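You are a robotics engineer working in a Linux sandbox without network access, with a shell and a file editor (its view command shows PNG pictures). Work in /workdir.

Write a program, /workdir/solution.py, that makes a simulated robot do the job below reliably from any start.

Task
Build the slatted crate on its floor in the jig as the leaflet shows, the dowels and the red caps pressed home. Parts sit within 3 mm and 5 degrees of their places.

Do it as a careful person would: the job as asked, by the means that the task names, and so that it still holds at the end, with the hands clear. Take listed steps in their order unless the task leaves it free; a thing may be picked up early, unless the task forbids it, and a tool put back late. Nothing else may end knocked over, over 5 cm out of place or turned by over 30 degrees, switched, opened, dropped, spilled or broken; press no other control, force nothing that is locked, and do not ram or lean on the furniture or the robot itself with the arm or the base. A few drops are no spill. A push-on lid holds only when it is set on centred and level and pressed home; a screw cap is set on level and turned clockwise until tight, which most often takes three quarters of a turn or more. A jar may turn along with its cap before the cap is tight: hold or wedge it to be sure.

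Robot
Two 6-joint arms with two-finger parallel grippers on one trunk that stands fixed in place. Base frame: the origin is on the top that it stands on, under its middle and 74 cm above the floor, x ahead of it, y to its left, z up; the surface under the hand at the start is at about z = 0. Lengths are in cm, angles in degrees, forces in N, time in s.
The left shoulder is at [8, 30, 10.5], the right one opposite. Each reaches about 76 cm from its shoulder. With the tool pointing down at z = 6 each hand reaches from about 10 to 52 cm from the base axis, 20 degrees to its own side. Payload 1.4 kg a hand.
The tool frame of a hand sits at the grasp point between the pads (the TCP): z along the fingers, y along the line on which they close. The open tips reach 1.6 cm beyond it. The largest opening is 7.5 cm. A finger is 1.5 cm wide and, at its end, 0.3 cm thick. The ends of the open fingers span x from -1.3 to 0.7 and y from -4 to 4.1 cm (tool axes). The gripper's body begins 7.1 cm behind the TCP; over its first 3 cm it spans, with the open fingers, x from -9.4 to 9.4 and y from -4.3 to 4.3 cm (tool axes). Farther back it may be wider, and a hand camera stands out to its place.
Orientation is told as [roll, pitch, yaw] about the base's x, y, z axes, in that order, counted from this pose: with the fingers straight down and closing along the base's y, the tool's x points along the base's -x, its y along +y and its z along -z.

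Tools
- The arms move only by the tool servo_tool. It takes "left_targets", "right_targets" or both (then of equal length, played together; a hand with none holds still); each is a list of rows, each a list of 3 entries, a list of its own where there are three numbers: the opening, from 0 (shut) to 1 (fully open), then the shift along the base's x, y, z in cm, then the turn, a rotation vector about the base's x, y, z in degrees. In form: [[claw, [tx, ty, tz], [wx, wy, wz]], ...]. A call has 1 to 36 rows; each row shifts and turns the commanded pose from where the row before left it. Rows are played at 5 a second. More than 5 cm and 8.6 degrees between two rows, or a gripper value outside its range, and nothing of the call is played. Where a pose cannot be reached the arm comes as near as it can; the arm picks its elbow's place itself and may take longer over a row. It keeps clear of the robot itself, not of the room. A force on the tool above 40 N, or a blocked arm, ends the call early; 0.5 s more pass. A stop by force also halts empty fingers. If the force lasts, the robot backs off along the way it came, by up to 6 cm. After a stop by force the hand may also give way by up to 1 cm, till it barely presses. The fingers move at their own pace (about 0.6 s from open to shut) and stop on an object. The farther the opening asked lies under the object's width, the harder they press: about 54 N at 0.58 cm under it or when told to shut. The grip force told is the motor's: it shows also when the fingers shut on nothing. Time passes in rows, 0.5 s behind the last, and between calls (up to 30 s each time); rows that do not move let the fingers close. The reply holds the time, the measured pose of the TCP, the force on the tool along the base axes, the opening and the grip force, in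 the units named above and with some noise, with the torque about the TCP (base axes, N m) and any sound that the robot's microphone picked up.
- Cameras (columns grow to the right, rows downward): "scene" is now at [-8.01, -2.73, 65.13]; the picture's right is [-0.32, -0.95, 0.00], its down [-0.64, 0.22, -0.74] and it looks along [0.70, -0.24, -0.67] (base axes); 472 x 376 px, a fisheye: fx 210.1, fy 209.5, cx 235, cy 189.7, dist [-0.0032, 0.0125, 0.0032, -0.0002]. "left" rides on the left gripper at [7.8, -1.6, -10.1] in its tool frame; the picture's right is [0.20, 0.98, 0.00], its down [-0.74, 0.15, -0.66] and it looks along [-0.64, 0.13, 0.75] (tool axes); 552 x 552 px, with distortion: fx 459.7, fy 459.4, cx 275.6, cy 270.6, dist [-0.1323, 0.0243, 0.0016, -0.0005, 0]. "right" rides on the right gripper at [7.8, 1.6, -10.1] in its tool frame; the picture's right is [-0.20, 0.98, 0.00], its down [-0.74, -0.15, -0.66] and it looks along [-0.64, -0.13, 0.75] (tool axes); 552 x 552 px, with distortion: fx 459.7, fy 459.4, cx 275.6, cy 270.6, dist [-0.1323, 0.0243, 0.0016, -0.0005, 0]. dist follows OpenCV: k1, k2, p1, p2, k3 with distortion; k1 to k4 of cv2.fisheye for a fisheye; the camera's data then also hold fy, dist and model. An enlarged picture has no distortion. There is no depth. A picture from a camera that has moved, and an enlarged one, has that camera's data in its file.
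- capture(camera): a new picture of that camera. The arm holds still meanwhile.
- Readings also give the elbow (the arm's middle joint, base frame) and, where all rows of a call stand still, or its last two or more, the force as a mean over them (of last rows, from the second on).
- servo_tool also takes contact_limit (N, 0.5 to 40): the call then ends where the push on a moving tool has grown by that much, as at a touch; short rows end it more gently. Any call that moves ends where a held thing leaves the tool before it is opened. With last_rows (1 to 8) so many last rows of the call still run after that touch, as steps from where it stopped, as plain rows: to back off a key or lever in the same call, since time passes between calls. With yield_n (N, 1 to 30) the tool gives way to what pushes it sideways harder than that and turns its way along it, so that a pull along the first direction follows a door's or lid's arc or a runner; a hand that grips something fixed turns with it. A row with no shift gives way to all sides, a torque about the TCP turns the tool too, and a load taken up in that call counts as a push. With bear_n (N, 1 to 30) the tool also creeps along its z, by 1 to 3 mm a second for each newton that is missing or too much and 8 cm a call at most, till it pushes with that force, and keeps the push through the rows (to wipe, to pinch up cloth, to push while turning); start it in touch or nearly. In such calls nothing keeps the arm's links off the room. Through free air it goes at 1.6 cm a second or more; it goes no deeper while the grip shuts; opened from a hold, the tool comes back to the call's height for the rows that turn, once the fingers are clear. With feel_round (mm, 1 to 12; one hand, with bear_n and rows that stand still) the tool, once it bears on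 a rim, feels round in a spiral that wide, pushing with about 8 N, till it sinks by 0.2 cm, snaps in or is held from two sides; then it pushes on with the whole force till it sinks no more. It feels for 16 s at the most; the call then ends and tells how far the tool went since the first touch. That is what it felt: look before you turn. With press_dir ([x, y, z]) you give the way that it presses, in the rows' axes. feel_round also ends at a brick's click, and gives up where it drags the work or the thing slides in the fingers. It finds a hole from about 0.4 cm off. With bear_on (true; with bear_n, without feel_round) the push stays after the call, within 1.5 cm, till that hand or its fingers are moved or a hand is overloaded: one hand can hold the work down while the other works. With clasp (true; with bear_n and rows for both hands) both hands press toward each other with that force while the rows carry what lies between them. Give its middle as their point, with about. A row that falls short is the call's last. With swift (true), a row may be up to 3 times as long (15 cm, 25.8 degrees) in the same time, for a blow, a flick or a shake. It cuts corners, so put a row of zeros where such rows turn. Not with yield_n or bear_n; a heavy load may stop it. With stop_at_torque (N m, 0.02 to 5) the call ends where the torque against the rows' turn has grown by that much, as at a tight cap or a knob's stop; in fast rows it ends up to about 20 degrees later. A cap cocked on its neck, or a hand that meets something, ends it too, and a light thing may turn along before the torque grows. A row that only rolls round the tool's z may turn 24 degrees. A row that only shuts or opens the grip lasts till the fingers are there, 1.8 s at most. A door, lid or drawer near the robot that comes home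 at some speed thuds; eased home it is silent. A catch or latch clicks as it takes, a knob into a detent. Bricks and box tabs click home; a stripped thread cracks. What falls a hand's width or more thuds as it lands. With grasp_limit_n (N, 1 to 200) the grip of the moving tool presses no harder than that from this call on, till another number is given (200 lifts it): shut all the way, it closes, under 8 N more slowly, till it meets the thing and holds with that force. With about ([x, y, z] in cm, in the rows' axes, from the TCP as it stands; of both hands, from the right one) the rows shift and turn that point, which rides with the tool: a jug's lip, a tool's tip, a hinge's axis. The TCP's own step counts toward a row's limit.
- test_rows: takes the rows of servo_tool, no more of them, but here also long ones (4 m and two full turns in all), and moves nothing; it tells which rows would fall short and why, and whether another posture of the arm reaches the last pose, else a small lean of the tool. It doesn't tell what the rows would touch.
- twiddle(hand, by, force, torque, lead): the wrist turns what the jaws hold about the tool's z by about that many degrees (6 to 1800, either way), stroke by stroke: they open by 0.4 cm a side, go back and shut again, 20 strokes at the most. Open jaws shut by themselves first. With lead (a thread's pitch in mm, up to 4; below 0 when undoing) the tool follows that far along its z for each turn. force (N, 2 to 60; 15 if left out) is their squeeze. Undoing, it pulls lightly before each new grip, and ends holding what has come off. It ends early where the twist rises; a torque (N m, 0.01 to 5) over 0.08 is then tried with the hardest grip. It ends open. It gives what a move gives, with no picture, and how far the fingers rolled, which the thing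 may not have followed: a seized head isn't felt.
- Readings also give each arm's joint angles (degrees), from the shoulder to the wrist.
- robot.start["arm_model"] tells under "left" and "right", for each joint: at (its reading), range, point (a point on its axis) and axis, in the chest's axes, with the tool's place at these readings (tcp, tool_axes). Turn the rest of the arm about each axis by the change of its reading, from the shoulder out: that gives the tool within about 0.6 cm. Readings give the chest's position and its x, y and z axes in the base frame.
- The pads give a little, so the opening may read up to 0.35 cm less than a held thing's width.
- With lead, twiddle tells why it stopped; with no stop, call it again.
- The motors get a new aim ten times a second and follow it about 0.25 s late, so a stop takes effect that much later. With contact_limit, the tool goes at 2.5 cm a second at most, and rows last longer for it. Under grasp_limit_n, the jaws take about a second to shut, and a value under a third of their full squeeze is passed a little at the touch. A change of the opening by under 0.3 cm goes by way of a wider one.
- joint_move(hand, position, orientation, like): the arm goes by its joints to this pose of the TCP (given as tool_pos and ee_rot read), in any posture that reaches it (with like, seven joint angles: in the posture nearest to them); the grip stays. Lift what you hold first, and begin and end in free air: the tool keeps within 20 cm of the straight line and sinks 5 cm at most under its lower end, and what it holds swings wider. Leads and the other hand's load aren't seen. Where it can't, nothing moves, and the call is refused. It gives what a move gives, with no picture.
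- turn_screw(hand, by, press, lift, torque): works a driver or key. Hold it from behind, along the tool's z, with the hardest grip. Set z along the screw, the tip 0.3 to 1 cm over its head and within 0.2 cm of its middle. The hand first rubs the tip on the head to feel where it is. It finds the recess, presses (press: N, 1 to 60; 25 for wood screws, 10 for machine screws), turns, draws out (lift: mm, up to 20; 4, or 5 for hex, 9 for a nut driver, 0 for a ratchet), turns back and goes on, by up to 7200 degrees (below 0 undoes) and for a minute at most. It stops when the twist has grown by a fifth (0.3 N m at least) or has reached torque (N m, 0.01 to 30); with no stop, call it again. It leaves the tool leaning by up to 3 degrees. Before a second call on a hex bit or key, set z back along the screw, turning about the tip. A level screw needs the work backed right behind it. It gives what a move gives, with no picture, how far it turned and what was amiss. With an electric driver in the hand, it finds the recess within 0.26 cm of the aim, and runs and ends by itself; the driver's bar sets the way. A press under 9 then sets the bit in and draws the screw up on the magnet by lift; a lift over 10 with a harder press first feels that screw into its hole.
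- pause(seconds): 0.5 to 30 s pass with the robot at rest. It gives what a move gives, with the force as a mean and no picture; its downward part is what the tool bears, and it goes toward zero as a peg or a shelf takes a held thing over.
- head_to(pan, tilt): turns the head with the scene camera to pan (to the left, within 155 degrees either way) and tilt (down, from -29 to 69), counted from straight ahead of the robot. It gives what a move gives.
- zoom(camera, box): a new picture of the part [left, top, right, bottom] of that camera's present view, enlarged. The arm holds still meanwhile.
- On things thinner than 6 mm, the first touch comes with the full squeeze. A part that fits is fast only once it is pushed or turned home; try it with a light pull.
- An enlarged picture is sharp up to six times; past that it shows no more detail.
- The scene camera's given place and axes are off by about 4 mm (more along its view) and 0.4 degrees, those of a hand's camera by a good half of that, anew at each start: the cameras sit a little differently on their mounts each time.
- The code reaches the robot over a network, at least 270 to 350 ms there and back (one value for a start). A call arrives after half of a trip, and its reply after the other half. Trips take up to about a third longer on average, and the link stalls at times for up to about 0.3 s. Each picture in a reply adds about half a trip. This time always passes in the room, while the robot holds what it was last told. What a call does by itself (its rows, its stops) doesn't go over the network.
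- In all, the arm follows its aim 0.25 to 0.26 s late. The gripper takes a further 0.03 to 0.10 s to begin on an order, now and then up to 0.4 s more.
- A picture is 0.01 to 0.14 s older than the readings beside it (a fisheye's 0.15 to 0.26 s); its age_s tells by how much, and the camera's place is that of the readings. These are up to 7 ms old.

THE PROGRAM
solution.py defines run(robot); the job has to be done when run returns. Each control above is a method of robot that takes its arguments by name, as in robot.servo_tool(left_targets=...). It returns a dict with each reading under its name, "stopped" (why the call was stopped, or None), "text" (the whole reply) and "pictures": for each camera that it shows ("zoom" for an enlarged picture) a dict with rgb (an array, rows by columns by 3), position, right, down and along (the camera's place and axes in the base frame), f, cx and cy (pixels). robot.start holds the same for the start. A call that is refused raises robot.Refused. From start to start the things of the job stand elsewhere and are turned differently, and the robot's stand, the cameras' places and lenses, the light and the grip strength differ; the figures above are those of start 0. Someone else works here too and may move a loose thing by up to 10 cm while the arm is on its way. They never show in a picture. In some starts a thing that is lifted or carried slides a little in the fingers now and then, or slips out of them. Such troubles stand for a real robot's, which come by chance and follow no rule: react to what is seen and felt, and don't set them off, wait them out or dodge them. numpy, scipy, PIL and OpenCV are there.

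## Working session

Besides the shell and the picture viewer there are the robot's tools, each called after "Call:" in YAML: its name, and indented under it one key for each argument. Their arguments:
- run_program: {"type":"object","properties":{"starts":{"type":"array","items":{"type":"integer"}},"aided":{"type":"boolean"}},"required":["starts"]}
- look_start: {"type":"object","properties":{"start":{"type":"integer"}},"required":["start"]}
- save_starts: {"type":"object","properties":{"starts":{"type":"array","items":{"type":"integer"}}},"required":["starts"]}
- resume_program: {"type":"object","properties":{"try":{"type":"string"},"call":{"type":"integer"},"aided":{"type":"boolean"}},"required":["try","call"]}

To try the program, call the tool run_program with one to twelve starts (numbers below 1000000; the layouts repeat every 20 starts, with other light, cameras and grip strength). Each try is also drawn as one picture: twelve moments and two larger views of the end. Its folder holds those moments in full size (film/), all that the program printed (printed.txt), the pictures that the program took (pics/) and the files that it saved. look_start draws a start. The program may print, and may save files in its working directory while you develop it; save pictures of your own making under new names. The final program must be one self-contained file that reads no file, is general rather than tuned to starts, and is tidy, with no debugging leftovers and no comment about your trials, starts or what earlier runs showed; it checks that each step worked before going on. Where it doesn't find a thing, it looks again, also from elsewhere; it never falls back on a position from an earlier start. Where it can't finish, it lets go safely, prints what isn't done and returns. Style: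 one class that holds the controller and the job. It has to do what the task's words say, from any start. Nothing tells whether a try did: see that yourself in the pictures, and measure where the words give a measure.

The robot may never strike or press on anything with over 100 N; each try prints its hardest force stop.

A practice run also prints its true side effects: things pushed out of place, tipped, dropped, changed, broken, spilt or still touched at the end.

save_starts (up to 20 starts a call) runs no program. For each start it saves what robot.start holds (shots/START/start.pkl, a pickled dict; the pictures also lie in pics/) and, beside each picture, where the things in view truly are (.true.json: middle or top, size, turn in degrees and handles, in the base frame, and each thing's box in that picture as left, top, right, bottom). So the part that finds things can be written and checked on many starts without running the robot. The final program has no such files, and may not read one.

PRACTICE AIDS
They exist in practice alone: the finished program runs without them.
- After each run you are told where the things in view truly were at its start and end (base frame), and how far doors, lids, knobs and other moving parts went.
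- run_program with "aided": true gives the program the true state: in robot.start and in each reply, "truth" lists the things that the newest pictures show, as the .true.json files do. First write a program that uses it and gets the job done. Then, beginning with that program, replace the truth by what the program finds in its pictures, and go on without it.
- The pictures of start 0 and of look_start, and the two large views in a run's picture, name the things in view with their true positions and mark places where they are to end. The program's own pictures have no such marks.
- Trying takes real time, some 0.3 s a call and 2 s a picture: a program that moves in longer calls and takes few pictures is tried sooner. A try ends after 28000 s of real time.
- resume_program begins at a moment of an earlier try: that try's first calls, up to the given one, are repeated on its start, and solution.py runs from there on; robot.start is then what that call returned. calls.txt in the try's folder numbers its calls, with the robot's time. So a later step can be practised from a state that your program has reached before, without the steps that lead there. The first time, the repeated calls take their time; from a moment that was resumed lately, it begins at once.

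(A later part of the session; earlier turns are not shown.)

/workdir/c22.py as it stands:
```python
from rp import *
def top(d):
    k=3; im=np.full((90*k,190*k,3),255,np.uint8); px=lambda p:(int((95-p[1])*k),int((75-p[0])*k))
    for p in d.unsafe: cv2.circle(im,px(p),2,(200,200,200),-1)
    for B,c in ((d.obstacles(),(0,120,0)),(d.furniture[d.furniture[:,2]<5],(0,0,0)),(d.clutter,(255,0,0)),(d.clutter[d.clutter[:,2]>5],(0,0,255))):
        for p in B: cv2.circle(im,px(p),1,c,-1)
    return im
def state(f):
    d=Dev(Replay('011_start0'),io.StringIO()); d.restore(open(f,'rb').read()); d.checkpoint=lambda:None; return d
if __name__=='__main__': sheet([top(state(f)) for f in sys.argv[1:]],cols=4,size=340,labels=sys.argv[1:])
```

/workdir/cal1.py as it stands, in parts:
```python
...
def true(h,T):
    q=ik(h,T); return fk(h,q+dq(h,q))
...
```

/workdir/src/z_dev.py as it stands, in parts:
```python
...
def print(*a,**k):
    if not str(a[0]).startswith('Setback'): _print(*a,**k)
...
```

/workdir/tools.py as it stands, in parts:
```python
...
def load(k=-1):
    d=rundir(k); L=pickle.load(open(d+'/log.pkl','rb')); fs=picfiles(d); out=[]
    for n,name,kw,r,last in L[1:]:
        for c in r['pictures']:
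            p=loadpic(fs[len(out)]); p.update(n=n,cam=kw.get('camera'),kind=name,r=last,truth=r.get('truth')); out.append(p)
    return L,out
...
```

```bash
cd /workdir && cat src/o_mend.py
```

```text
    # ------------------------------------------------------------ mending what went wrong

    def free_hands(self):
        """Takes both hands clear of the work. A part that is started in its place stays there; another stays held."""
        for arm in self.arms.values():
            thing = arm.load
            if thing and thing.fitted:
                self.leave(arm)
            elif thing and arm.gap < arm.width - 0.5:
                print(f"A {thing.shape.label} slipped from the {arm.hand} hand.")
                self.attach(thing, None, self.where(thing), 0, 0)
                arm.load, thing.missed, thing.sockets = None, LOST, {}
            elif thing:
                arm.doubts += 1
                self.raise_load(arm)
                continue
            if arm.opening == 0:
                self.set_fingers(arm, arm.gap + 1.0)
            if self.room(arm, self.true_joints(arm), arm.gap, self.obstacles()) < 0.9:
                self.withdraw(arm)

    def check_crate(self):
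        """Makes sure that the crate stands where it stood, if need be with the empty hands out of the view."""
        for _ in range(2):
            view = self.scene_view(self.on_floor(6 * EZ), 16)
            seen = [self.sight(view, part, 0.35) for part in self.things if part.fitted]
            if seen.count(False) < 2 + 3 * sum(map(bool, seen)):
                return
            for arm in self.arms.values():
                if not arm.load:
                    self.park(arm)
        raise RuntimeError("the crate has left its place in the jig")

    def raise_load(self, arm):
        """Lifts the load straight up until it is clear of everything."""
        balls, path = self.obstacles(), [self.true_joints(arm)]
        while self.room(arm, path[-1], arm.gap, balls, arm.load) < 0.7 and len(path) < 32:
            q = joints_for(arm, shifted(self.where(arm), 0.4 * len(path) * EZ))
            if q is None:
                break
            path.append(eased(arm, q))
        self.follow(arm, path, learn=0)
        sockets, arm.load.sockets = arm.load.sockets, {}
        self.disturb(sockets.values(), 1.5 * DEG)

    def plan_drag(self, arm, bar, end):
        """The cost and the tool's track for drawing a bar toward an arm with the shut fingertips in one hole."""
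        hole, balls = carry(self.where(bar), (end * bar.shape.reach, 0, SLAT_THICK / 2 - 0.3)), self.obstacles(bar)
        taken = KDTree(np.r_[balls[balls[:, 2] < 4, :2], self.unsafe[:, :2]])
        outward, options = heading(hole - FOOT[arm.hand]), []
        for aside, length, pitch in itertools.product(range(-45, 46, 15), (10, 7, 5), (10, 20, 30, 36, 41, 45, 48)):
            way = -length * hinge(2, outward + aside * DEG)[:3, 0]
            swept = np.linspace(hole + np.outer(np.linspace(0.3, 1.2, 8), way), self.where(bar)[:3, 3] + way / 3, 5)
            room = taken.query(swept[..., :2])[0].min()
            T = aimed(ORIGIN, outward, pitch * DEG)
            T = shifted(T, hole - carry(T, (0.65, 0, 1.65)))
            track = [shifted(T, shift) for shift in (1.8 * EZ, ORIGIN, way / 2, way, way + 3 * EZ)]
            shoved = max(0.0, -end * unit(way) @ self.where(bar)[:3, 0])
            options.append((abs(aside) / 40 + pitch / 30 - length / 4 + 3 * shoved + max(0.0, 3.5 - room), track))
        for cost, track in sorted(options, key=lambda entry: entry[0]):
            if all(self.posture(arm, T, [0.0], balls) is not None for T in track):
                return cost, track
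        return np.inf, None

    def drag_nearer(self, parts):
        """Draws a bar that no grasp reaches over the table, after which it has to be looked for."""
        bars = [part for part in parts if part.shape.reach and not is_fallen(part.shape, self.where(part))]
        plans = [(*self.plan_drag(arm, bar, end), arm, bar)
                 for bar, arm, end in itertools.product(bars, self.arms.values(), (1, -1))]
        _, track, arm, bar = min(plans, key=lambda plan: plan[0], default=[None] * 4)
        if track is not None:
            self.say("drag", arm.hand, track[1][:3, 3], track[-2][:3, 3], joints_for(arm, track[1]) / DEG)  #DEV
            self.make_way(arm, [joints_for(arm, T) for T in track])
            self.travel(arm, joints_for(arm, track[0]), 0.0)
            change = self.check_lying(arm, bar, self.where(bar))
            bar.missed = LOST
            for T in track[1:]:
                self.glide(arm, change @ T, 0.5, learn=0)

    def find_lost(self, place):
        """Looks for each part that isn't where it was; for one that this place can't do without, all over the table."""
        for thing in [thing for thing in self.things if thing.missed >= LOST]:
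            self.lost.append(Record(kind=thing.shape.name, last=self.where(thing), searches=0))
            if thing.fitted:
                self.unassign(thing)
            self.forget(thing)
        for lost in self.lost:
            if lost.searches < 2 or lost.kind == place.kind and not (place.part or self.loose(place.kind)):
                around = [lost.last] * 3 + [pose(p=(28, y, 0)) for y in (0, 45, -45)]
                lost.searches += 1
                if self.locate(lost.kind, around[lost.searches % 6 - 1], 12 + 6 * min(lost.searches, 3)):
                    self.lost = [other for other in self.lost if other is not lost]
                elif lost.searches == 1 and size((lost.last - self.floor.T)[:2, 3]) < 15:
                    raise RuntimeError(f"a {SHAPES[lost.kind].label} may lie on the crate")
        for part in self.loose(place.kind):
            if not (place.part or part.parent) and self.is_started(place, part):
                self.attach(part, self.floor, self.where(part), 0.1, DEG)
                self.assign(place, part)

    def is_in_the_way(self, part):
        """Whether a loose part reaches over the crate's floor."""
        points = carry(inverse(self.floor.T) @ self.where(part), part.shape.balls[:, :3])
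        return (np.abs(points[:, :2]) < (8.5, 12.5)).all(1).any()

    def locate(self, kind, last, spread):
        """Finds a part again near its last known pose, however it lies now, by pictures from several sides."""
        centre, clutter = last[:3, 3] * [1, 1, 0], self.clutter
        covered = KDTree(np.r_[self.unsafe[:, :2], clutter[:, :2]])
        self.clutter = np.r_[clutter, balls_at(centre + lattice((-20, -20, 3), (20, 20, 3), 4), 2.8)]
        try:
            for arm in self.arms.values():
                self.park(arm)
            views = [self.study(self.scene_view(centre, spread + 8))]
            guesses = self.guess_poses(kind, centre, spread, views, covered)
            for attempt in range(6):
                aim = guesses[attempt // 2 % len(guesses)][0][:3, 3] if guesses and attempt % 3 != 1 else centre
                arms = [arm for arm in self.nearest_arms(aim) if not arm.load]
                arm = arms[attempt // 3 % len(arms)]
                self.park(self.arms[OTHER[arm.hand]])
                area = aim + np.r_[lattice((-10, -10, 1), (10, 10, 1), 5), lattice((-2, -2, 1), (2, 2, 1), 2)]
                if self.post(arm, area, (26, 33, 42), (40, 55, 70), heading(aim - views[-1].T[:3, 3]) + attempt / 3):
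                    views.append(self.study(self.hand_view(arm)))
                    guesses = self.guess_poses(kind, centre, spread, views, covered)
                    if self.enter_best(kind, sum(guesses, [last]), views):
                        return True
            return False
        finally:
            self.clutter = clutter

    def guess_poses(self, kind, centre, spread, views, covered):
        """Sets of poses in which a part would explain holes, or patches of its colour, that nothing known explains."""
        shape, solids, chart = SHAPES[kind], self.solids(0.2), new_chart()
        for view in views:
            add_to_chart(chart, view, [solids])
        flat = [[T] for name, T in chart_bars(chart, {kind}) + chart_caps(chart)
                if name == kind and size(T[:3, 3] - centre) < spread and covered.query(T[:2, 3])[0] > 0.7]
        low = centre + (-spread - 8, -spread - 8, 0.5)
        points = low + 0.5 * np.stack(np.mgrid[:4 * spread + 32, :4 * spread + 32, :34], -1)
        from_furniture = KDTree(self.furniture[:, :2]).query(points[:, :, 0, :2])[0][..., None]
        in_reach = points[..., 2] < np.maximum(4.2, 22 - 1.5 * from_furniture)
        votes = np.full(in_reach.shape, -2.0 * len(views))
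        unlike = [thing for thing in self.things if ({thing.shape.colour} ^ {shape.colour}) & {"red", "green"}]
        known = solids, self.solids(0.2, *unlike), covered
        votes[in_reach] = sum(colour_votes(view, shape.colour, points[in_reach], *known) for view in views)
        votes -= points[..., 2] / 30
        return flat[:2] + [poses_along(shape, low + 0.5 * middle, axis) for middle, axis in likely_axes(votes, shape)]

    def enter_best(self, kind, guesses, views):
        """Enters a part at the guess whose outline fits best in the newest hand picture and the scene's."""
        shape, trials = SHAPES[kind], []

        def try_poses(poses):
            for T in poses:
                with self.supposing():
                    thing = self.new_thing(kind, T, 0.4, (9 * DEG, 2.5 * DEG, 2.5 * DEG) if shape.reach else 4 * DEG)
                    fits = [self.sight(view, thing, 0.4) for view in (views[-1], views[0])]
                if fits[0] and fits[1] is not False and (fits[1] or len(views) > 2):
                    trials.append((sum((fit.hits - 0.45).sum() for fit in fits if fit), thing.T))
            trials.sort(key=lambda trial: -trial[0])

        try_poses(guesses)
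        if trials and shape.reach:
            try_poses(poses_along(shape, trials[0][1][:3, 3], trials[0][1][:3, 0]))
        for worth, T in trials:
            gap = clearance(self.solids(0.0), carry_balls(T, shape.balls))
            self.say("  located", kind, worth, T[:3, 3], T[:3, 0], T[:3, 2], gap)  #DEV
            rests = -1.05 < gap < 1.0 or kind == "dowel" and gap < 0 and abs(T[2, 2]) > 0.99
            if worth > (18 if shape.reach else 7) and rests and carry(T, shape.hull)[:, 2].min() > -0.33:
                thing = self.new_thing(kind, tidied(shape, T), 0.15, DEG)
                self.sight(views[-1], thing)
                self.sight(views[0], thing)
                return True
        return False
```

```bash
cd /workdir && ls shots | head -30; python - <<'EOF'
import json,glob
for s in range(20):
    caps={}
    for f in glob.glob(f'shots/{s}/pics/*.true.json')+glob.glob(f'shots/{s}/*.true.json')+glob.glob(f'shots/start{s}/pics/*.true.json'):
        d=json.load(open(f))
        items=d if isinstance(d,list) else d.get('things',d)
        for it in items:
            if 'cap' in json.dumps(it)[:60]:
                m=it.get('middle'); caps[tuple(m)]=1
    print(s,list(caps))
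EOF
cat dry.py | head -80; ls *.pkl st* 2>/dev/null | head -50
```

```text
0
1
10
11
12
13
14
15
16
17
18
19
2
3
4
5
6
7
8
9
# kinematic dry run of the planners from a saved state
from c22 import *
import traceback
FRICTION_LAG*=0; CrateBuilder.pick.__globals__["shows_table"]=lambda *a:0
def rig(f,verbose=False,off4=None):
    d=state(f); d.out=sys.stdout if verbose else io.StringIO(); S=d.S=Record(t=0,calls=0,pics=0,ev=[]); d.reading=dict(d.reading)
    d.unsafe=d.unsafe[~((elbow_room(d.unsafe)<10)&(d.unsafe[:,0]>2)&(KDTree(d.clutter[:,:2]).query(d.unsafe[:,:2])[0]>3))]
    for a in d.arms.values():
        if off4 is not None: d.state[a.at.start+3]=off4*DEG
        a.q=PARKED-d.error_map(a,PARKED,a.sense)@d.state[a.at]; a.command=tool_pose(a.told,a.q); d.note_joints(a,a.q)
    def ask(control,**kw):
        if control=='test_rows': S.ev.append('?'); return {'text':''}
        r=d.reading; S.calls+=1; h=list(kw)[0][:-8]; a=d.arms[h]; rows=kw[h+'_targets']; S.t+=.2*len(rows)+.9
        assert max(size(np.array(x[1])) for x in rows)<5 and max(size(np.array(x[2])) for x in rows)<8.6,'row too long'
        C=a.command
        for x in rows: C=pose(turn(np.array(x[2])*DEG)@C[:3,:3],C[:3,3]+x[1])
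        r[h+'_tool_pos']=C[:3,3]; r[h+'_ee_rot']=Rotation.from_matrix((C@POINT_DOWN)[:3,:3]).as_euler('xyz',degrees=True)
        r[h+'_finger_gap']=a.opening or a.width-.1; r['stopped']=None; r['text']=''; r['time_s']=round(S.t); r[h+'_wrist_force']=[0,0,0]; return r
    def view(*a): S.pics+=1; S.t+=.6; return Record(n=0)
    pk=d.pick; br=d.bring; sd=d.set_down
    def pick(p,*a,**k): S.ev.append(f' {p.arm.hand[0].upper()}{p.thing.shape.name[0]}{p.cost:.0f}'+(f'/{math.asin(-p.grasp[2,0])/DEG:.0f}' if not p.thing.shape.reach else '')+('*' if k else '')); return pk(p,*a,**k)
    def bring(arm,g,pts):
        r=br(arm,g,pts); w=d.arms[OTHER[arm.hand]]; S.ev.append('!' if d.is_parked(w) else ''); S.ev.append(f'r{abs(r[2,1])/DEG:.0f}'*int(abs(r[2,1])>.01)); return r
    def set_down(*a): S.ev.append('>'); return sd(*a)
    def press(arm): d.glide(arm,shifted(d.where(arm),-d.off_seat(arm.load.place,arm.load)[:,2].mean()*EZ)); d.snapped=True
    def is_home(p): return d.snapped or SHAPES[p.kind].reach
    d.ask=ask; d.hand_view=d.scene_view=view; d.study=lambda v,*a:v; d.sight=lambda *a:Record(marks=np.zeros(99),support=1); d.pick=pick; d.bring=bring; d.set_down=set_down; d.press=press; d.is_home=is_home
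    d.persist=lambda s,*a:s(*a); d.n=0
    rk=d.rake
    def rake(cap,g,p):
        S.ev.append(' RAKE[')
        try: rk(cap,g,p)
        except Exception as e: S.ev.append(repr(e)); traceback.print_exc(); raise KeyboardInterrupt
        cap.missed=0; S.ev.append(']')
    d.rake=rake
    return d
def dry(f,verbose=False,off4=None):
    d=rig(f,verbose,off4); S=d.S; t=time.time()
    try: d.assemble(); d.stand_back(); msg='ok'
    except RuntimeError as e: msg='FAIL '+str(e)+' @'+' '.join(x.name for x in traceback.extract_tb(e.__traceback__)[2:] if x.name!='g')
    print(f[-9:-4],msg,'t',round(S.t),'calls',S.calls,'pics',S.pics,'cpu',round(time.time()-t),''.join(S.ev),flush=True); return d
if __name__=='__main__':
    o=[float(a[2:]) for a in sys.argv if a.startswith('o=')]
    for k in sys.argv[1:]:
        if k.isdigit(): dry(f'v/st_{k}.pkl','-v' in sys.argv,*o)
cal.pkl
cal2.pkl
cal3_006_start1.pkl
cal3_006_start41.pkl
log.pkl
moves.pkl
views.pkl

start0:
picsTraceback (most recent call last):
  File "<stdin>", line 9, in <module>
TypeError: 'NoneType' object is not iterable
```

View /workdir/runs/045_start1209/film.png

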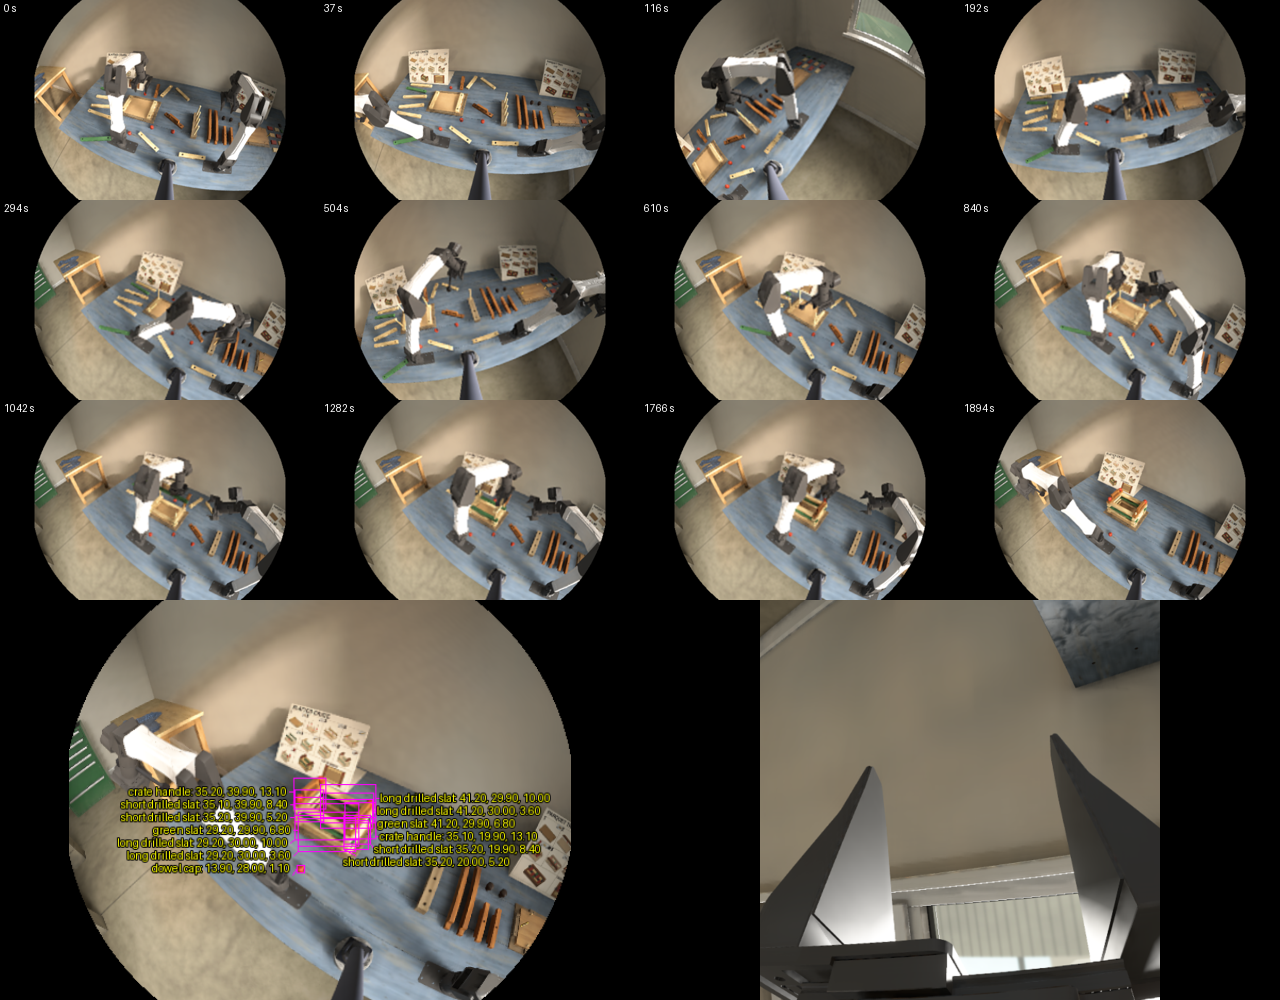

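```bash
cd /workdir && cat src/e_grips.py; sed -n 1,140p runs/045_start1209/calls.txt | cut -c1-110 | grep -v test_rows | tail -70
```

```text
# ---------------------------------------------------------------- ways to hold the parts
# A hold is the pose of the tool in the frame of the part.

TIP_CLEARANCE = 0.3
DRAWN_OUT = -3.5 * EZ                                             # takes a finger out from under a part
PRESS_PITCH = 10.4 * DEG                                          # a push straight down then runs through the wrist
PITCHES = np.array([-25, -15, -5, 3, 10, 15, 20, 25, 30, 35, 40]) * DEG
SLIGHT_LEANS = [(-6, 0), (6, 0)]                                  # the tool's roll and skew against a bar, in degrees
STEEP_LEANS = SLIGHT_LEANS + [(-12, 0), (12, 0)]
ALL_LEANS = STEEP_LEANS + [(-17, 0), (17, 0), *itertools.product((-10, -5, 0, 5, 10), (-32, -20, 20, 32))]
SWEEPS = [(5, 2.0), (10, 2.0), (15, 1.7), (22, 1.1), (30, 0.8),   # a slat's tilt, and how far its end passes a cap
          (5, 1.2), (12, 1.2), (5, 0.6), (12, 0.6), (22, 0.6)]
RAKES = [(side, *sweep) for side in (1, -1) for sweep in SWEEPS] + [(0, tilt, SLAT_HALF_WIDTH) for tilt in (3, 8, 14)]


def skimming(T, gap, level):
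    """The tool pose moved up or down until its lowest fingertip is just clear of a level."""
    return shifted(T, (level + TIP_CLEARANCE - carry(T, gripper("left", gap).tips)[:, 2].min()) * EZ)


def middle_of(shape):
    return (shape.hull.min(0) + shape.hull.max(0)) / 2


def is_fallen(shape, T):
    """Whether a part in this pose lies on its side or on its head."""
    return T[2, 2] < (abs(T[2, 1]) if shape.reach else 0.7)


def is_sideways(hold):
    """Whether the fingers are on a part's top and underside, as is no good for fitting it."""
    return abs(hold[2, 1]) > 0.7


def is_underhand(tool):
    """Whether the tool is rolled so far that one finger is under its load."""
    return abs(tool[2, 1]) > 0.4


def width_in(shape, hold):
    return round(np.ptp(shape.hull[:, 2 if is_sideways(hold) else 1]), 1)


def holds(shape, T):
    """The holds of a part that lies in this pose, each with its cost, the best first."""
    found = fallen_holds(shape, T) if is_fallen(shape, T) else upright_holds(shape)
    return sorted(found, key=lambda entry: entry[0])


def upright_holds(shape):
    for pitch in np.r_[PITCHES, np.array([46, 53, 60]) * DEG] if shape.name == "dowel" else PITCHES:
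        cost = abs(pitch - PRESS_PITCH) / (20 * DEG)
        if shape.name == "dowel":
            for extra, height in ((0, 8.2), (0.7, 10.3)):
                yield 2 * min(cost, 0.75 + cost / 4) + extra, aimed((0, 0, height), 0, pitch)
        elif shape.name == "cap":
            yield 2 * cost, skimming(aimed((-math.sin(pitch), 0, 0), 0, pitch), 2.4, 0.1)
        else:
            for along in np.arange(-shape.reach, shape.reach + 1, 2):
                T = aimed((along - math.sin(pitch), 0, 0), 0, pitch)
                yield cost + (along / 3.5) ** 2, skimming(T, 2.4, -SLAT_THICK / 2)


def fallen_holds(shape, T):
    """Holds from above on a fallen part. They cost the less, the more they come from its top.

    A bar on its side is taken by its upper half, so that its far edge can be set on the table.
    """
    if shape.reach:
        length, up = EX, max((EY, -EY, -EZ), key=lambda axis: T[2, :3] @ axis)
    elif T[2, 2] < -0.7:
        length, up = EX, -EZ
    else:
        length, up = EZ, unit(T[2, :3] * [1, 1, 0])
    for way, pitch in itertools.product((length, -length), np.r_[-40 * DEG, -33 * DEG, PITCHES]):
        lying = pose(np.array([way, np.cross(up, way), up]).T, middle_of(shape))
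        half = carry(inverse(lying), shape.hull).max(0)
        depth = 0.4 if shape.reach and up[1] else half[2] + 0.22 * (shape.name == "dowel")
        offsets = {"dowel": (2.5, 4.2), "cap": ()}.get(shape.name, (2.5, shape.reach))
        for along in (0, *offsets, *np.negative(offsets)):
            tool = aimed((along - math.sin(pitch), 0, 0), 0, pitch)
            hold = lying @ skimming(tool, 2.4, -depth)
            if shape.name == "dowel":
                yield 5 - abs(along) / 2 + 2 * hold[2, 2] * np.sign(along * way[2]), hold
            else:
                yield 3 + abs(along) / 3 + 3 * hold[2, 2] + abs(pitch - PRESS_PITCH) / 2, hold


def alike(shape, T):
    """The poses in which a part, with the same side up, looks as in this one."""
    count = 2 if shape.reach else 24
    return [T @ hinge(2, 2 * math.pi * k / count) for k in range(count)]


def turned_over(shape, T):
    return T @ hinge(0, math.pi, 2 * middle_of(shape))


def grasps(shape, T, hold, leans):
    """Tool poses, with their costs, from which the fingers close to about this hold.

    A bar may be taken with the tool rolled or skewed, which reaches farther but holds it less surely.
    """
    poses = [T] if is_fallen(shape, T) and T[2, 2] > -0.7 else alike(shape, T)
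    found = [(0.0, U @ hold) for U in poses]
    if is_fallen(shape, T):
        length = T[:3, 0 if shape.reach else 2]
        pads = carry(T @ hold, EZ)
        level = max(carry(T @ hold, gripper("left", 2.4).tips)[:, 2].min() - TIP_CLEARANCE, -0.2)
        for roll in (-16, -8, 8, 16):
            tool = pose(turn(length * roll * DEG), pads) @ shifted(T @ hold, -pads)
            found.append((abs(roll) / 6, skimming(tool, width_in(shape, hold) + 1.2, level)))
    elif shape.reach:
        for U, (roll, skew) in itertools.product(poses, leans):
            lean = hinge(2, skew * DEG, hold[:3, 3] + hold[:3, 2]) @ hinge(0, roll * DEG)
            level = -SLAT_THICK / 2 - abs(roll) / 150
            tool = skimming(lean @ pose(hold[:3, :3], -hold[:3, 2]), 7.0 if skew else 3.6, level)
            found.append((abs(roll) / 4 + abs(skew) / 6, U @ tool))
    return found


def letting_go(shape, hold, least_tilt):
    """The pose over the table's origin in which to let go of a part: as near to lying as the hand's bulk allows."""
    axis, body = unit(np.cross(EZ, hold[:3, 2])), gripper("left", width_in(shape, hold) + 1.0)
    if shape.reach:
        axis = np.sign(axis) * (np.abs(axis) == np.abs(axis).max())
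    poses = [pose(turn(axis * tilt * DEG)) for tilt in range(least_tilt, 180, 3)]
    if shape.name == "dowel":
        poses = [hinge(1, tilt * DEG) @ hinge(2, -heading(hold[:3, 2])) for tilt in (90, *range(-90, 0, 3))]

    def level(T):
        return min(carry(T, shape.hull)[:, 2].min(), carry(T @ hold, body.tips)[:, 2].min())

    def cramp(T):
        return max(0.0, level(T) + 0.6 + 4 * (1 - T[2, 2]).clip(0, 0.2) - carry(T @ hold, body.bulges)[:, 2].min())

    T = min(poses, key=cramp)
    return shifted(T, -carry(T, middle_of(shape)) * [1, 1, 0] - level(T) * EZ)


def strain(arm, q):
    """The cost of a posture near the joints' stops, with a stretched elbow or with a twisted wrist."""
    return (max(0.0, 1.6 - joint_room(arm, q) / (5 * DEG)) + max(0.0, 3.2 - q[2] / (20 * DEG))
            + abs(q[4] - math.pi / 2) + abs(q[5]) / 2)


def bar_pose(shape, here, there, end, roll=0.0):
    """The pose of a bar whose hole at this end opens underneath at here, the other toward there."""
    x = unit(here - there) * end
    y = unit(np.cross(EZ, x))
    R = turn(roll * x) @ np.array([x, y, np.cross(x, y)]).T
    return pose(R, here - R @ (end * shape.reach, 0, -SLAT_THICK / 2))


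def descent(T, *rises):
    """The track that comes straight down toward a pose, through these heights over it."""
    return [shifted(T, rise * EZ) for rise in rises]


def stroke(shape, start, end, side, tilt, overhang):
    """The track of a tilted slat that pushes a cap from start to end, with a side (1, -1) or its low end (0)."""
    way = unit(end - start)
    T = hinge(2, heading(-way) + side * math.pi / 2) @ hinge(1, -tilt)
    corner = carry(T, (-shape.reach - 2, side * SLAT_HALF_WIDTH, -SLAT_THICK / 2))
    T = shifted(T, overhang * side * np.cross(EZ, way) - CAP_RADIUS * way + 0.35 * EZ - corner)
    behind = start - 0.9 * way
    return [shifted(T, p) for p in (behind + 3 * EZ, *np.linspace(behind, end, 4), end - 1.5 * way + 2.5 * EZ)]


def upright(T, p):
    """The pose at p that differs least from T while its z axis points up."""
    axis = np.cross(T[:3, 2], EZ)
    return pose(turn(unit(axis) * math.atan2(size(axis), T[2, 2])) @ T[:3, :3], p)
71 133.4 s capture
72 137.3 s servo_tool
73 137.7 s capture
74 141.4 s servo_tool
75 141.8 s capture
76 146.7 s servo_tool
77 156.7 s servo_tool
78 158.3 s servo_tool
79 158.7 s capture
80 161.2 s head_to
81 161.6 s capture
82 162.2 s zoom
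83 172.5 s servo_tool
84 174.2 s servo_tool
85 182.4 s servo_tool
86 185.0 s servo_tool
87 185.4 s capture
88 188.0 s servo_tool
89 188.4 s capture
90 190.9 s servo_tool
91 192.4 s servo_tool
92 193.9 s servo_tool
93 195.6 s servo_tool
94 197.0 s servo_tool
95 198.5 s servo_tool
96 200.1 s servo_tool
97 202.8 s servo_tool
98 203.1 s capture
99 205.2 s head_to
100 205.6 s capture
101 206.1 s zoom
102 212.9 s servo_tool
103 221.4 s servo_tool
104 226.2 s servo_tool
105 226.5 s capture
106 227.2 s capture
107 227.7 s zoom
108 229.9 s servo_tool
109 231.5 s servo_tool
110 233.0 s servo_tool
111 234.5 s servo_tool
112 235.9 s servo_tool
113 237.5 s servo_tool
114 237.8 s capture
115 238.5 s capture
116 239.0 s zoom
117 240.8 s servo_tool
118 242.5 s servo_tool
119 244.2 s servo_tool
120 245.7 s servo_tool
121 247.6 s servo_tool
122 249.3 s servo_tool
123 249.7 s capture
124 252.0 s servo_tool
125 253.2 s servo_tool
126 254.3 s servo_tool
127 255.5 s servo_tool
128 256.6 s servo_tool
129 257.7 s servo_tool
130 258.1 s capture
131 258.8 s capture
132 259.4 s zoom
133 261.6 s servo_tool
134 263.1 s servo_tool
135 264.6 s servo_tool
136 267.5 s servo_tool
137 267.9 s zoom
138 268.5 s capture
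139 269.1 s capture
140 277.7 s servo_tool
```

```bash
cd /workdir && cat mk.py src/z_dev.py c22.py; ls v/*.pkl | head -40; grep -n "def elbow_room" -A14 src/*.py; grep -n "def stand_balls" -A25 src/*.py; grep -n "def allows" -A32 src/*.py;  grep -n "def posture" -A16 src/*.py; grep -n "def room" -A26 src/*.py
```

```text
import sys,glob,base64,zlib
s=''.join(open(f).read() for f in sorted(glob.glob('/workdir/src/[a-w]_*.py')))
if 'final' in sys.argv: s=''.join(l for l in s.splitlines(True) if '#DEV' not in l)
else:
    s+=open('/workdir/src/z_dev.py').read()
    for a in sys.argv[1:]:
        if a.endswith('.pkl'): s=s.replace('RESUME=None','RESUME=%r'%base64.b64encode(zlib.compress(open(a,'rb').read())))
        elif a.isdigit(): s=s.replace('STOP_AFTER=99','STOP_AFTER='+a)
        else: s+=open(a).read()
compile(s,'s','exec'); open('/workdir/solution.py','w').write(s); print(len(s.splitlines()),'lines')


import pickle, time, traceback, os, sys
KIND={'long drilled slat':'long','short drilled slat':'short','green slat':'green','crate handle':'handle','corner dowel':'dowel','dowel cap':'cap'}
RESUME=None
STOP_AFTER=99
TIME_CAP=3000
_print=print
def print(*a,**k):
    if not str(a[0]).startswith('Setback'): _print(*a,**k)
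class Dev(CrateBuilder):
    def __init__(self,robot,out='log.txt'):
        self.n=0; self.log=[]; self.moves=[]; self.views=[]; self.out=open(out,'w') if isinstance(out,str) else out; self.t0=time.time(); self.truth=None; self.npic=0
        self.log.append((0,'start',{},self.strip(robot.start),None)); self.robot=robot
        if not RESUME: super().__init__(robot)
    def strip(self,r):
        r=dict(r); r['pictures']={c:{k:v for k,v in p.items() if k!='rgb'} for c,p in r.get('pictures',{}).items()}; return r
    def say(self,*a):
        with np.printoptions(precision=1,suppress=True,linewidth=220): print(self.n,*a,file=self.out); self.out.flush()
    def ask(self,control,**kw):
        r=super().ask(control,**kw); self.n+=1; self.log.append((self.n,control,kw,self.strip(r),None)); self.npic+=len(r.get('pictures',{}))
        if r.get('pictures'): self.truth=r.get('truth')
        if r.get('time_s',0)-self.log[0][3]['time_s']>TIME_CAP: raise KeyboardInterrupt
        extra=[l for l in r['text'].split('\n') if l and not l.startswith(('left_','right_','time_s','chest','head pan','left joints allow','right joints allow','taken','stops so far')) and 'times; it has' not in l]
        if extra: self.say('   !',extra)
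        return r
    def adopt(self,picture,camera):
        v=super().adopt(picture,camera); v.n=self.n; v.truth=self.truth; v.name=camera.parent.hand or 'scene'; self.views.append((self.n,self.npic-1,v.name,v.fits)); return v
    def errors(self,truth):
        o=[]; E={}
        for t in self.things:
            c=carry(self.where(t),(t.shape.hull.min(0)+t.shape.hull.max(0))/2); C=[c-x['centre'] for x in truth or [] if KIND.get(x['name'])==t.shape.name]
            if C and size(min(C,key=size))<2.5: E[id(t)]=(t,min(C,key=size))
        return E
    def study(self,view,*done):
        super().study(view,*done); E=self.errors(view.truth); ix={id(t):i for i,t in enumerate(self.things)}
        self.say('    v',view.n,view.name[0],' '.join(f"{t.shape.name[0]}{ix.get(id(t),'?')}:{f.support*100:.0f}"+(f"/{f.surprise:.0f}" if f.surprise>8 else '')+('' if s else f'X{len(f.marks)}') for t,Y,f,s in view.fits),'|',' '.join(f"{t.shape.name[0]}{ix[id(t)]}{np.round(e*10).astype(int).tolist()}".replace(' ','') for t,e in E.values() if t.parent is not None and (t.parent.hand or not t.shape.reach)))
        return view
    def snapshot(self):
        d={k:v for k,v in self.__dict__.items() if k not in('robot','out','log','moves','views','t0','n','npic','truth','survey')}
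        d['reading']=self.strip(self.reading); d['cache']={}; d['chart']=None; d['album']=[]
        w=self.head.wide_view; self.head.wide_view=Record(**{**w.__dict__,'rgb':np.zeros(w.rgb.shape[:2]+(0,)),'cache':{}})
        S=[t.shape for t in self.things]
        for t in self.things: t.shape=t.shape.name
        s=pickle.dumps(d); self.head.wide_view=w
        for t,x in zip(self.things,S): t.shape=x
        return s
    def restore(self,s):
        d=pickle.loads(s); self.__dict__.update(d)
        for t in self.things: t.shape=SHAPES[t.shape]
        for a in self.arms.values(): a.__dict__.setdefault('doubts',0)
        for t in self.things: t.__dict__.setdefault('sightings',0)
        if self.furniture[0,3]==1.1: self.furniture=np.r_[stand_balls(),self.furniture[186:]]
        if np.allclose(self.furniture[0],[3.3,21,0,1]): self.furniture=np.r_[stand_balls(),self.furniture[574:]]
        self.parked_balls={hand:own_balls(link_poses(arm.told,PARKED)) for hand,arm in self.arms.items()}
        if self.todo and isinstance(self.todo[0],tuple):
            for a in self.arms.values(): a.told.offset=0; a.offset=self.true_joints(a)-a.q; a.__dict__.setdefault('shunned',[]); a.__dict__.setdefault('width',0)
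            self.lost=[]; self.snapped=False; self.attempt=None; P=leaflet(); n=20-len(self.todo); self.todo=P[n:]
            for t in self.things: t.sockets={}; t.place=None
            for p in P[:n]: self.assign(p,min((t for t in self.things if t.shape.name==p.kind),key=lambda t:np.abs(self.off_seat(p,t)).max()))
    def save(self):
        pickle.dump(self.log,open('log.pkl','wb')); pickle.dump(self.moves,open('moves.pkl','wb'))
        pickle.dump([(n,k,c,[(t.shape.name,Y@small(f.step),f.marks[:,:3].astype(np.float32),f.hits.astype(np.float16),s,Y) for t,Y,f,s in F]) for n,k,c,F in self.views],open('views.pkl','wb'))
    def setback(self,e):
        self.say('SETBACK',e,'@',' '.join(x.name for x in traceback.extract_tb(e.__traceback__)[1:] if x.name!='g')); self.checkpoint(); self.save()
    def checkpoint(self):
        open(f'state{self.n}.pkl','wb').write(self.snapshot())
def _wrap(name,fmt=None,cp=False):
    f=getattr(CrateBuilder,name)
    def g(self,*a,**k):
        if cp:
            self.checkpoint()
            if name!='rake' and 20-len(self.todo)>=STOP_AFTER: raise KeyboardInterrupt
        if fmt: self.say(name,*fmt(self,*a))
        t=time.time(); r=f(self,*a,**k)
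        if not fmt and time.time()-t>4: self.say('   slow',name,round(time.time()-t))
        return r
    g.__name__=name; setattr(Dev,name,g)
for _n in ('fit','square_up'): _wrap(_n,lambda s,*a:([(p.kind,p.sockets,round(p.level,1)) for p in a],'=== t',s.reading['time_s'],'real',round(time.time()-s.t0)),True)
_wrap('pick',lambda s,p,*a:(p.arm.hand,p.thing.shape.name,s.where(p.thing)[:3,3],'cost',round(p.cost,1),'gap',p.gap,'at',(inverse(s.where(p.thing))@p.grasp)[:3,3],'pitch/roll',np.degrees(np.arcsin(-p.grasp[2,:2])),'q',np.round(joints_for(p.arm,p.grasp)/DEG)))
for _n in ('set_down','insert'): _wrap(_n,lambda s,a,*r:(a.hand,))
_wrap('rake',lambda s,c,g,p:(len(g),'t',s.reading['time_s']),True)
_wrap('locate',lambda s,k,T,r:(k,T[:3,3]))
for _n in ('route','plan_rake','plan_fetch','viewpoint','guess_poses','enter_best'): _wrap(_n)
def run(robot):
    d=Dev(robot); msg='done'
    try:
        if RESUME:
            import base64,zlib; d.restore(zlib.decompress(base64.b64decode(RESUME))); d.survey=lambda:None; d.build()
        else: d.build()
    except BaseException as e: d.say(traceback.format_exc()); msg='FAIL '+repr(e)
    finally: d.save()
    print(msg,'calls',d.n,'pics',d.npic,'real',round(time.time()-d.t0),'cpu',round(time.process_time()),'left',len(getattr(d,'todo',[])))
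from rp import *
def top(d):
    k=3; im=np.full((90*k,190*k,3),255,np.uint8); px=lambda p:(int((95-p[1])*k),int((75-p[0])*k))
    for p in d.unsafe: cv2.circle(im,px(p),2,(200,200,200),-1)
    for B,c in ((d.obstacles(),(0,120,0)),(d.furniture[d.furniture[:,2]<5],(0,0,0)),(d.clutter,(255,0,0)),(d.clutter[d.clutter[:,2]>5],(0,0,255))):
        for p in B: cv2.circle(im,px(p),1,c,-1)
    return im
def state(f):
    d=Dev(Replay('011_start0'),io.StringIO()); d.restore(open(f,'rb').read()); d.checkpoint=lambda:None; return d
if __name__=='__main__': sheet([top(state(f)) for f in sys.argv[1:]],cols=4,size=340,labels=sys.argv[1:])
v/ch_022_start303.pkl
v/ch_022_start304.pkl
v/ch_022_start305.pkl
v/ch_022_start306.pkl
v/ch_022_start308.pkl
v/ch_022_start309.pkl
v/ch_022_start311.pkl
v/ch_022_start313.pkl
v/ch_022_start314.pkl
v/ch_022_start315.pkl
v/ch_022_start318.pkl
v/ch_022_start319.pkl
v/gt_011_start0.pkl
v/gt_011_start1.pkl
v/gt_011_start2.pkl
v/gt_012_start10.pkl
v/gt_012_start104.pkl
v/gt_012_start105.pkl
v/gt_012_start107.pkl
v/gt_012_start11.pkl
v/gt_012_start113.pkl
v/gt_012_start115.pkl
v/gt_012_start12.pkl
v/gt_012_start3.pkl
v/keepS.pkl
v/r315.pkl
v/s506.pkl
v/st_0.pkl
v/st_1.pkl
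v/st_10.pkl
v/st_11.pkl
v/st_12.pkl
v/st_13.pkl
v/st_14.pkl
v/st_15.pkl
v/st_16.pkl
v/st_17.pkl
v/st_18.pkl
v/st_19.pkl
v/st_2.pkl
src/a_geo.py:341:def elbow_room(points):
src/a_geo.py-342-    """How far points on the table are outside the zone round the arms' feet in which no hand can grip."""
src/a_geo.py-343-    offsets = np.abs([(points - foot)[..., :2] for foot in FOOT.values()])
src/a_geo.py-344-    return np.minimum(size((offsets - PLATE_HALF).clip(0)) - 3.2, size(offsets) - 11.6).min(0)
src/a_geo.py-345-
src/a_geo.py-346-
src/a_geo.py-347-@lru_cache(maxsize=None)
src/a_geo.py-348-def stand_balls():
src/a_geo.py-349-    """Balls that cover the scene camera's mast and the arms' feet, each as the box round its plate and column."""
src/a_geo.py-350-    feet = [box_balls(foot - np.r_[PLATE_HALF, 0], foot + np.r_[PLATE_HALF, FOOT_HEIGHT]) for foot in FOOT.values()]
src/a_geo.py-351-    posts = np.r_[[foot + 6.5 * EZ for foot in FOOT.values()], np.linspace((0, 0, 3), (-13, 0, 60), 20)]
src/a_geo.py-352-    return np.concatenate(feet + [balls_at(circle(20) * 4.3 + EZ, 1.0), balls_at(posts, 3.6)])
src/a_geo.py-353-
src/a_geo.py:348:def stand_balls():
src/a_geo.py-349-    """Balls that cover the scene camera's mast and the arms' feet, each as the box round its plate and column."""
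src/a_geo.py-350-    feet = [box_balls(foot - np.r_[PLATE_HALF, 0], foot + np.r_[PLATE_HALF, FOOT_HEIGHT]) for foot in FOOT.values()]
src/a_geo.py-351-    posts = np.r_[[foot + 6.5 * EZ for foot in FOOT.values()], np.linspace((0, 0, 3), (-13, 0, 60), 20)]
src/a_geo.py-352-    return np.concatenate(feet + [balls_at(circle(20) * 4.3 + EZ, 1.0), balls_at(posts, 3.6)])
src/a_geo.py-353-
src/l_move.py:35:    def allows(self, arm, T, gap, spare=0.0):
src/l_move.py-36-        """Whether the robot lets the tool take a pose, with this much to spare; near its own body it is asked."""
src/l_move.py-37-        links = body_poses(arm, joints_for(arm, T))
src/l_move.py-38-        solid = np.r_[placed(gripper(arm.hand, gap).solid, links[6]), arm_solid(links)[3:]]
src/l_move.py-39-        if min(clearance(solid, stand_balls()), clearance(solid[:-3], own_balls(links)[:-3])) > 4.5:
src/l_move.py-40-            return True
src/l_move.py-41-        inward = min(((foot - T[:3, 3]) * [1, 1, 0] for foot in FOOT.values()), key=size)
src/l_move.py-42-        q = joints_for(arm, shifted(T, spare * unit(inward) - 0.3 * EZ))
src/l_move.py-43-        if q is None:
src/l_move.py-44-            return False
src/l_move.py-45-        row = servo_row(gap, arm.command, tool_pose(arm.told, q - arm.offset))
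src/l_move.py-46-        answer = self.ask("test_rows", **{arm.hand + "_targets": [row]})["text"]
src/l_move.py-47-        in_the_way = "the other arm" in answer and not self.is_parked(self.arms[OTHER[arm.hand]])
src/l_move.py-48-        return in_the_way or "no clear posture" not in answer
src/l_move.py-49-
src/l_move.py-50-    def set_fingers(self, arm, opening):
src/l_move.py-51-        arm.opening = min(opening, FULL_GAP)
src/l_move.py-52-        self.play(arm, [arm.command] * 2)
src/l_move.py-53-
src/l_move.py-54-    def follow(self, arm, path, learn=0.3):
src/l_move.py-55-        """Goes through true joint angles, one set a row, and learns this share of what the tool misses at the end.
src/l_move.py-56-
src/l_move.py-57-        A moving joint is led by its play and friction. One that rests is held in the middle of both.
src/l_move.py-58-        """
src/l_move.py-59-        last, sense, commands = self.true_joints(arm), np.zeros(6), []
src/l_move.py-60-        for q in path:
src/l_move.py-61-            going = np.abs(q - last) > LEAST_STEP
src/l_move.py-62-            sense, last = np.where(going, np.sign(q - last), sense), np.where(going, q, last)
src/l_move.py-63-            aim = within_stops(arm.told, q - self.error_map(arm, q, sense) @ self.state[arm.at], 0.7 * DEG)
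src/l_move.py-64-            commands.append(tool_pose(arm.told, aim + FRICTION_LAG * sense))
src/l_move.py-65-        self.play(arm, commands + 2 * commands[-1:])
src/l_move.py-66-        self.moves.append((arm.hand, len(path), learn, self.n, sense, aim, aim + FRICTION_LAG * sense, arm.q))  #DEV
src/l_move.py-67-        links = link_poses(arm.told, arm.q)
src/l_move.py:163:    def posture(self, arm, T, gaps, balls, margin=0.3, load=None):
src/l_move.py-164-        """The joint angles for a tool pose, if it is in reach and clear with the fingers at each of these gaps."""
src/l_move.py-165-        q = joints_for(arm, T)
src/l_move.py-166-        if q is None or joint_room(arm, q) < 2.5 * DEG or any(self.room(arm, q, g, balls, load) < margin for g in gaps):
src/l_move.py-167-            return None
src/l_move.py-168-        return q
src/l_move.py-169-
src/l_move.py-170-    def route(self, arm, goal, gap, margin, guesses):
src/l_move.py-171-        """Joint angles to pass through on the shortest clear way; near its ends less room will do."""
src/l_move.py-172-        other = self.arms[OTHER[arm.hand]]
src/l_move.py-173-        balls = arm_balls(other, body_poses(other, self.true_joints(other))) + [0, 0, 0, 1]
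src/l_move.py-174-        balls, start = np.r_[self.obstacles(), balls], self.true_joints(arm)
src/l_move.py-175-        ends = [(q, self.room(arm, q, gap, balls, arm.load) - 0.2) for q in (start, goal)]
src/l_move.py-176-
src/l_move.py-177-        def spare_room(q):
src/l_move.py-178-            wanted = min([margin] + [room + 0.07 * size((q - end) * JOINT_REACH) for end, room in ends])
src/l_move.py-179-            return self.room(arm, q, gap, balls, arm.load) - wanted
src/l_move.py:147:    def room(self, arm, q, gap, balls, load=None):
src/l_move.py-148-        """The least clearance of an arm and its load; parts far from the fingertips count as bigger."""
src/l_move.py-149-        links = body_poses(arm, q)
src/l_move.py-150-        tool, body = links[6], gripper(arm.hand, round(gap, 1))
src/l_move.py-151-        own = np.r_[own_balls(links), self.parked_balls[OTHER[arm.hand]]]
src/l_move.py-152-        offset = balls[:, :3] - carry(tool, (0, 0, -7))
src/l_move.py-153-        distance = np.sqrt(np.einsum("ij,ij->i", offset, offset)) - balls[:, 3]
src/l_move.py-154-        solid = placed(np.r_[body.solid[:6], grown(body.solid[6:], 0.3)], tool)
src/l_move.py-155-        gaps = [carry(tool, body.tips)[:, 2].min() + 0.2, carry(tool, body.bulges)[:, 2].min() - 0.4,
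src/l_move.py-156-                clearance(solid, np.r_[own, balls[distance < 15]]),
src/l_move.py-157-                clearance(arm_solid(links)[2:], balls[(balls[:, 2] > 7.5) & (distance < 45)]) - 0.6]
src/l_move.py-158-        if load is not None:
src/l_move.py-159-            gaps += [carry(tool @ load.T, load.shape.hull)[:, 2].min() + 0.5,
src/l_move.py-160-                     clearance(placed(load.shape.solid, tool @ load.T), np.r_[own, balls[distance < 26]])]
src/l_move.py-161-        return min(gaps)
src/l_move.py-162-
src/l_move.py-163-    def posture(self, arm, T, gaps, balls, margin=0.3, load=None):
src/l_move.py-164-        """The joint angles for a tool pose, if it is in reach and clear with the fingers at each of these gaps."""
src/l_move.py-165-        q = joints_for(arm, T)
src/l_move.py-166-        if q is None or joint_room(arm, q) < 2.5 * DEG or any(self.room(arm, q, g, balls, load) < margin for g in gaps):
src/l_move.py-167-            return None
src/l_move.py-168-        return q
src/l_move.py-169-
src/l_move.py-170-    def route(self, arm, goal, gap, margin, guesses):
src/l_move.py-171-        """Joint angles to pass through on the shortest clear way; near its ends less room will do."""
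src/l_move.py-172-        other = self.arms[OTHER[arm.hand]]
src/l_move.py-173-        balls = arm_balls(other, body_poses(other, self.true_joints(other))) + [0, 0, 0, 1]
```

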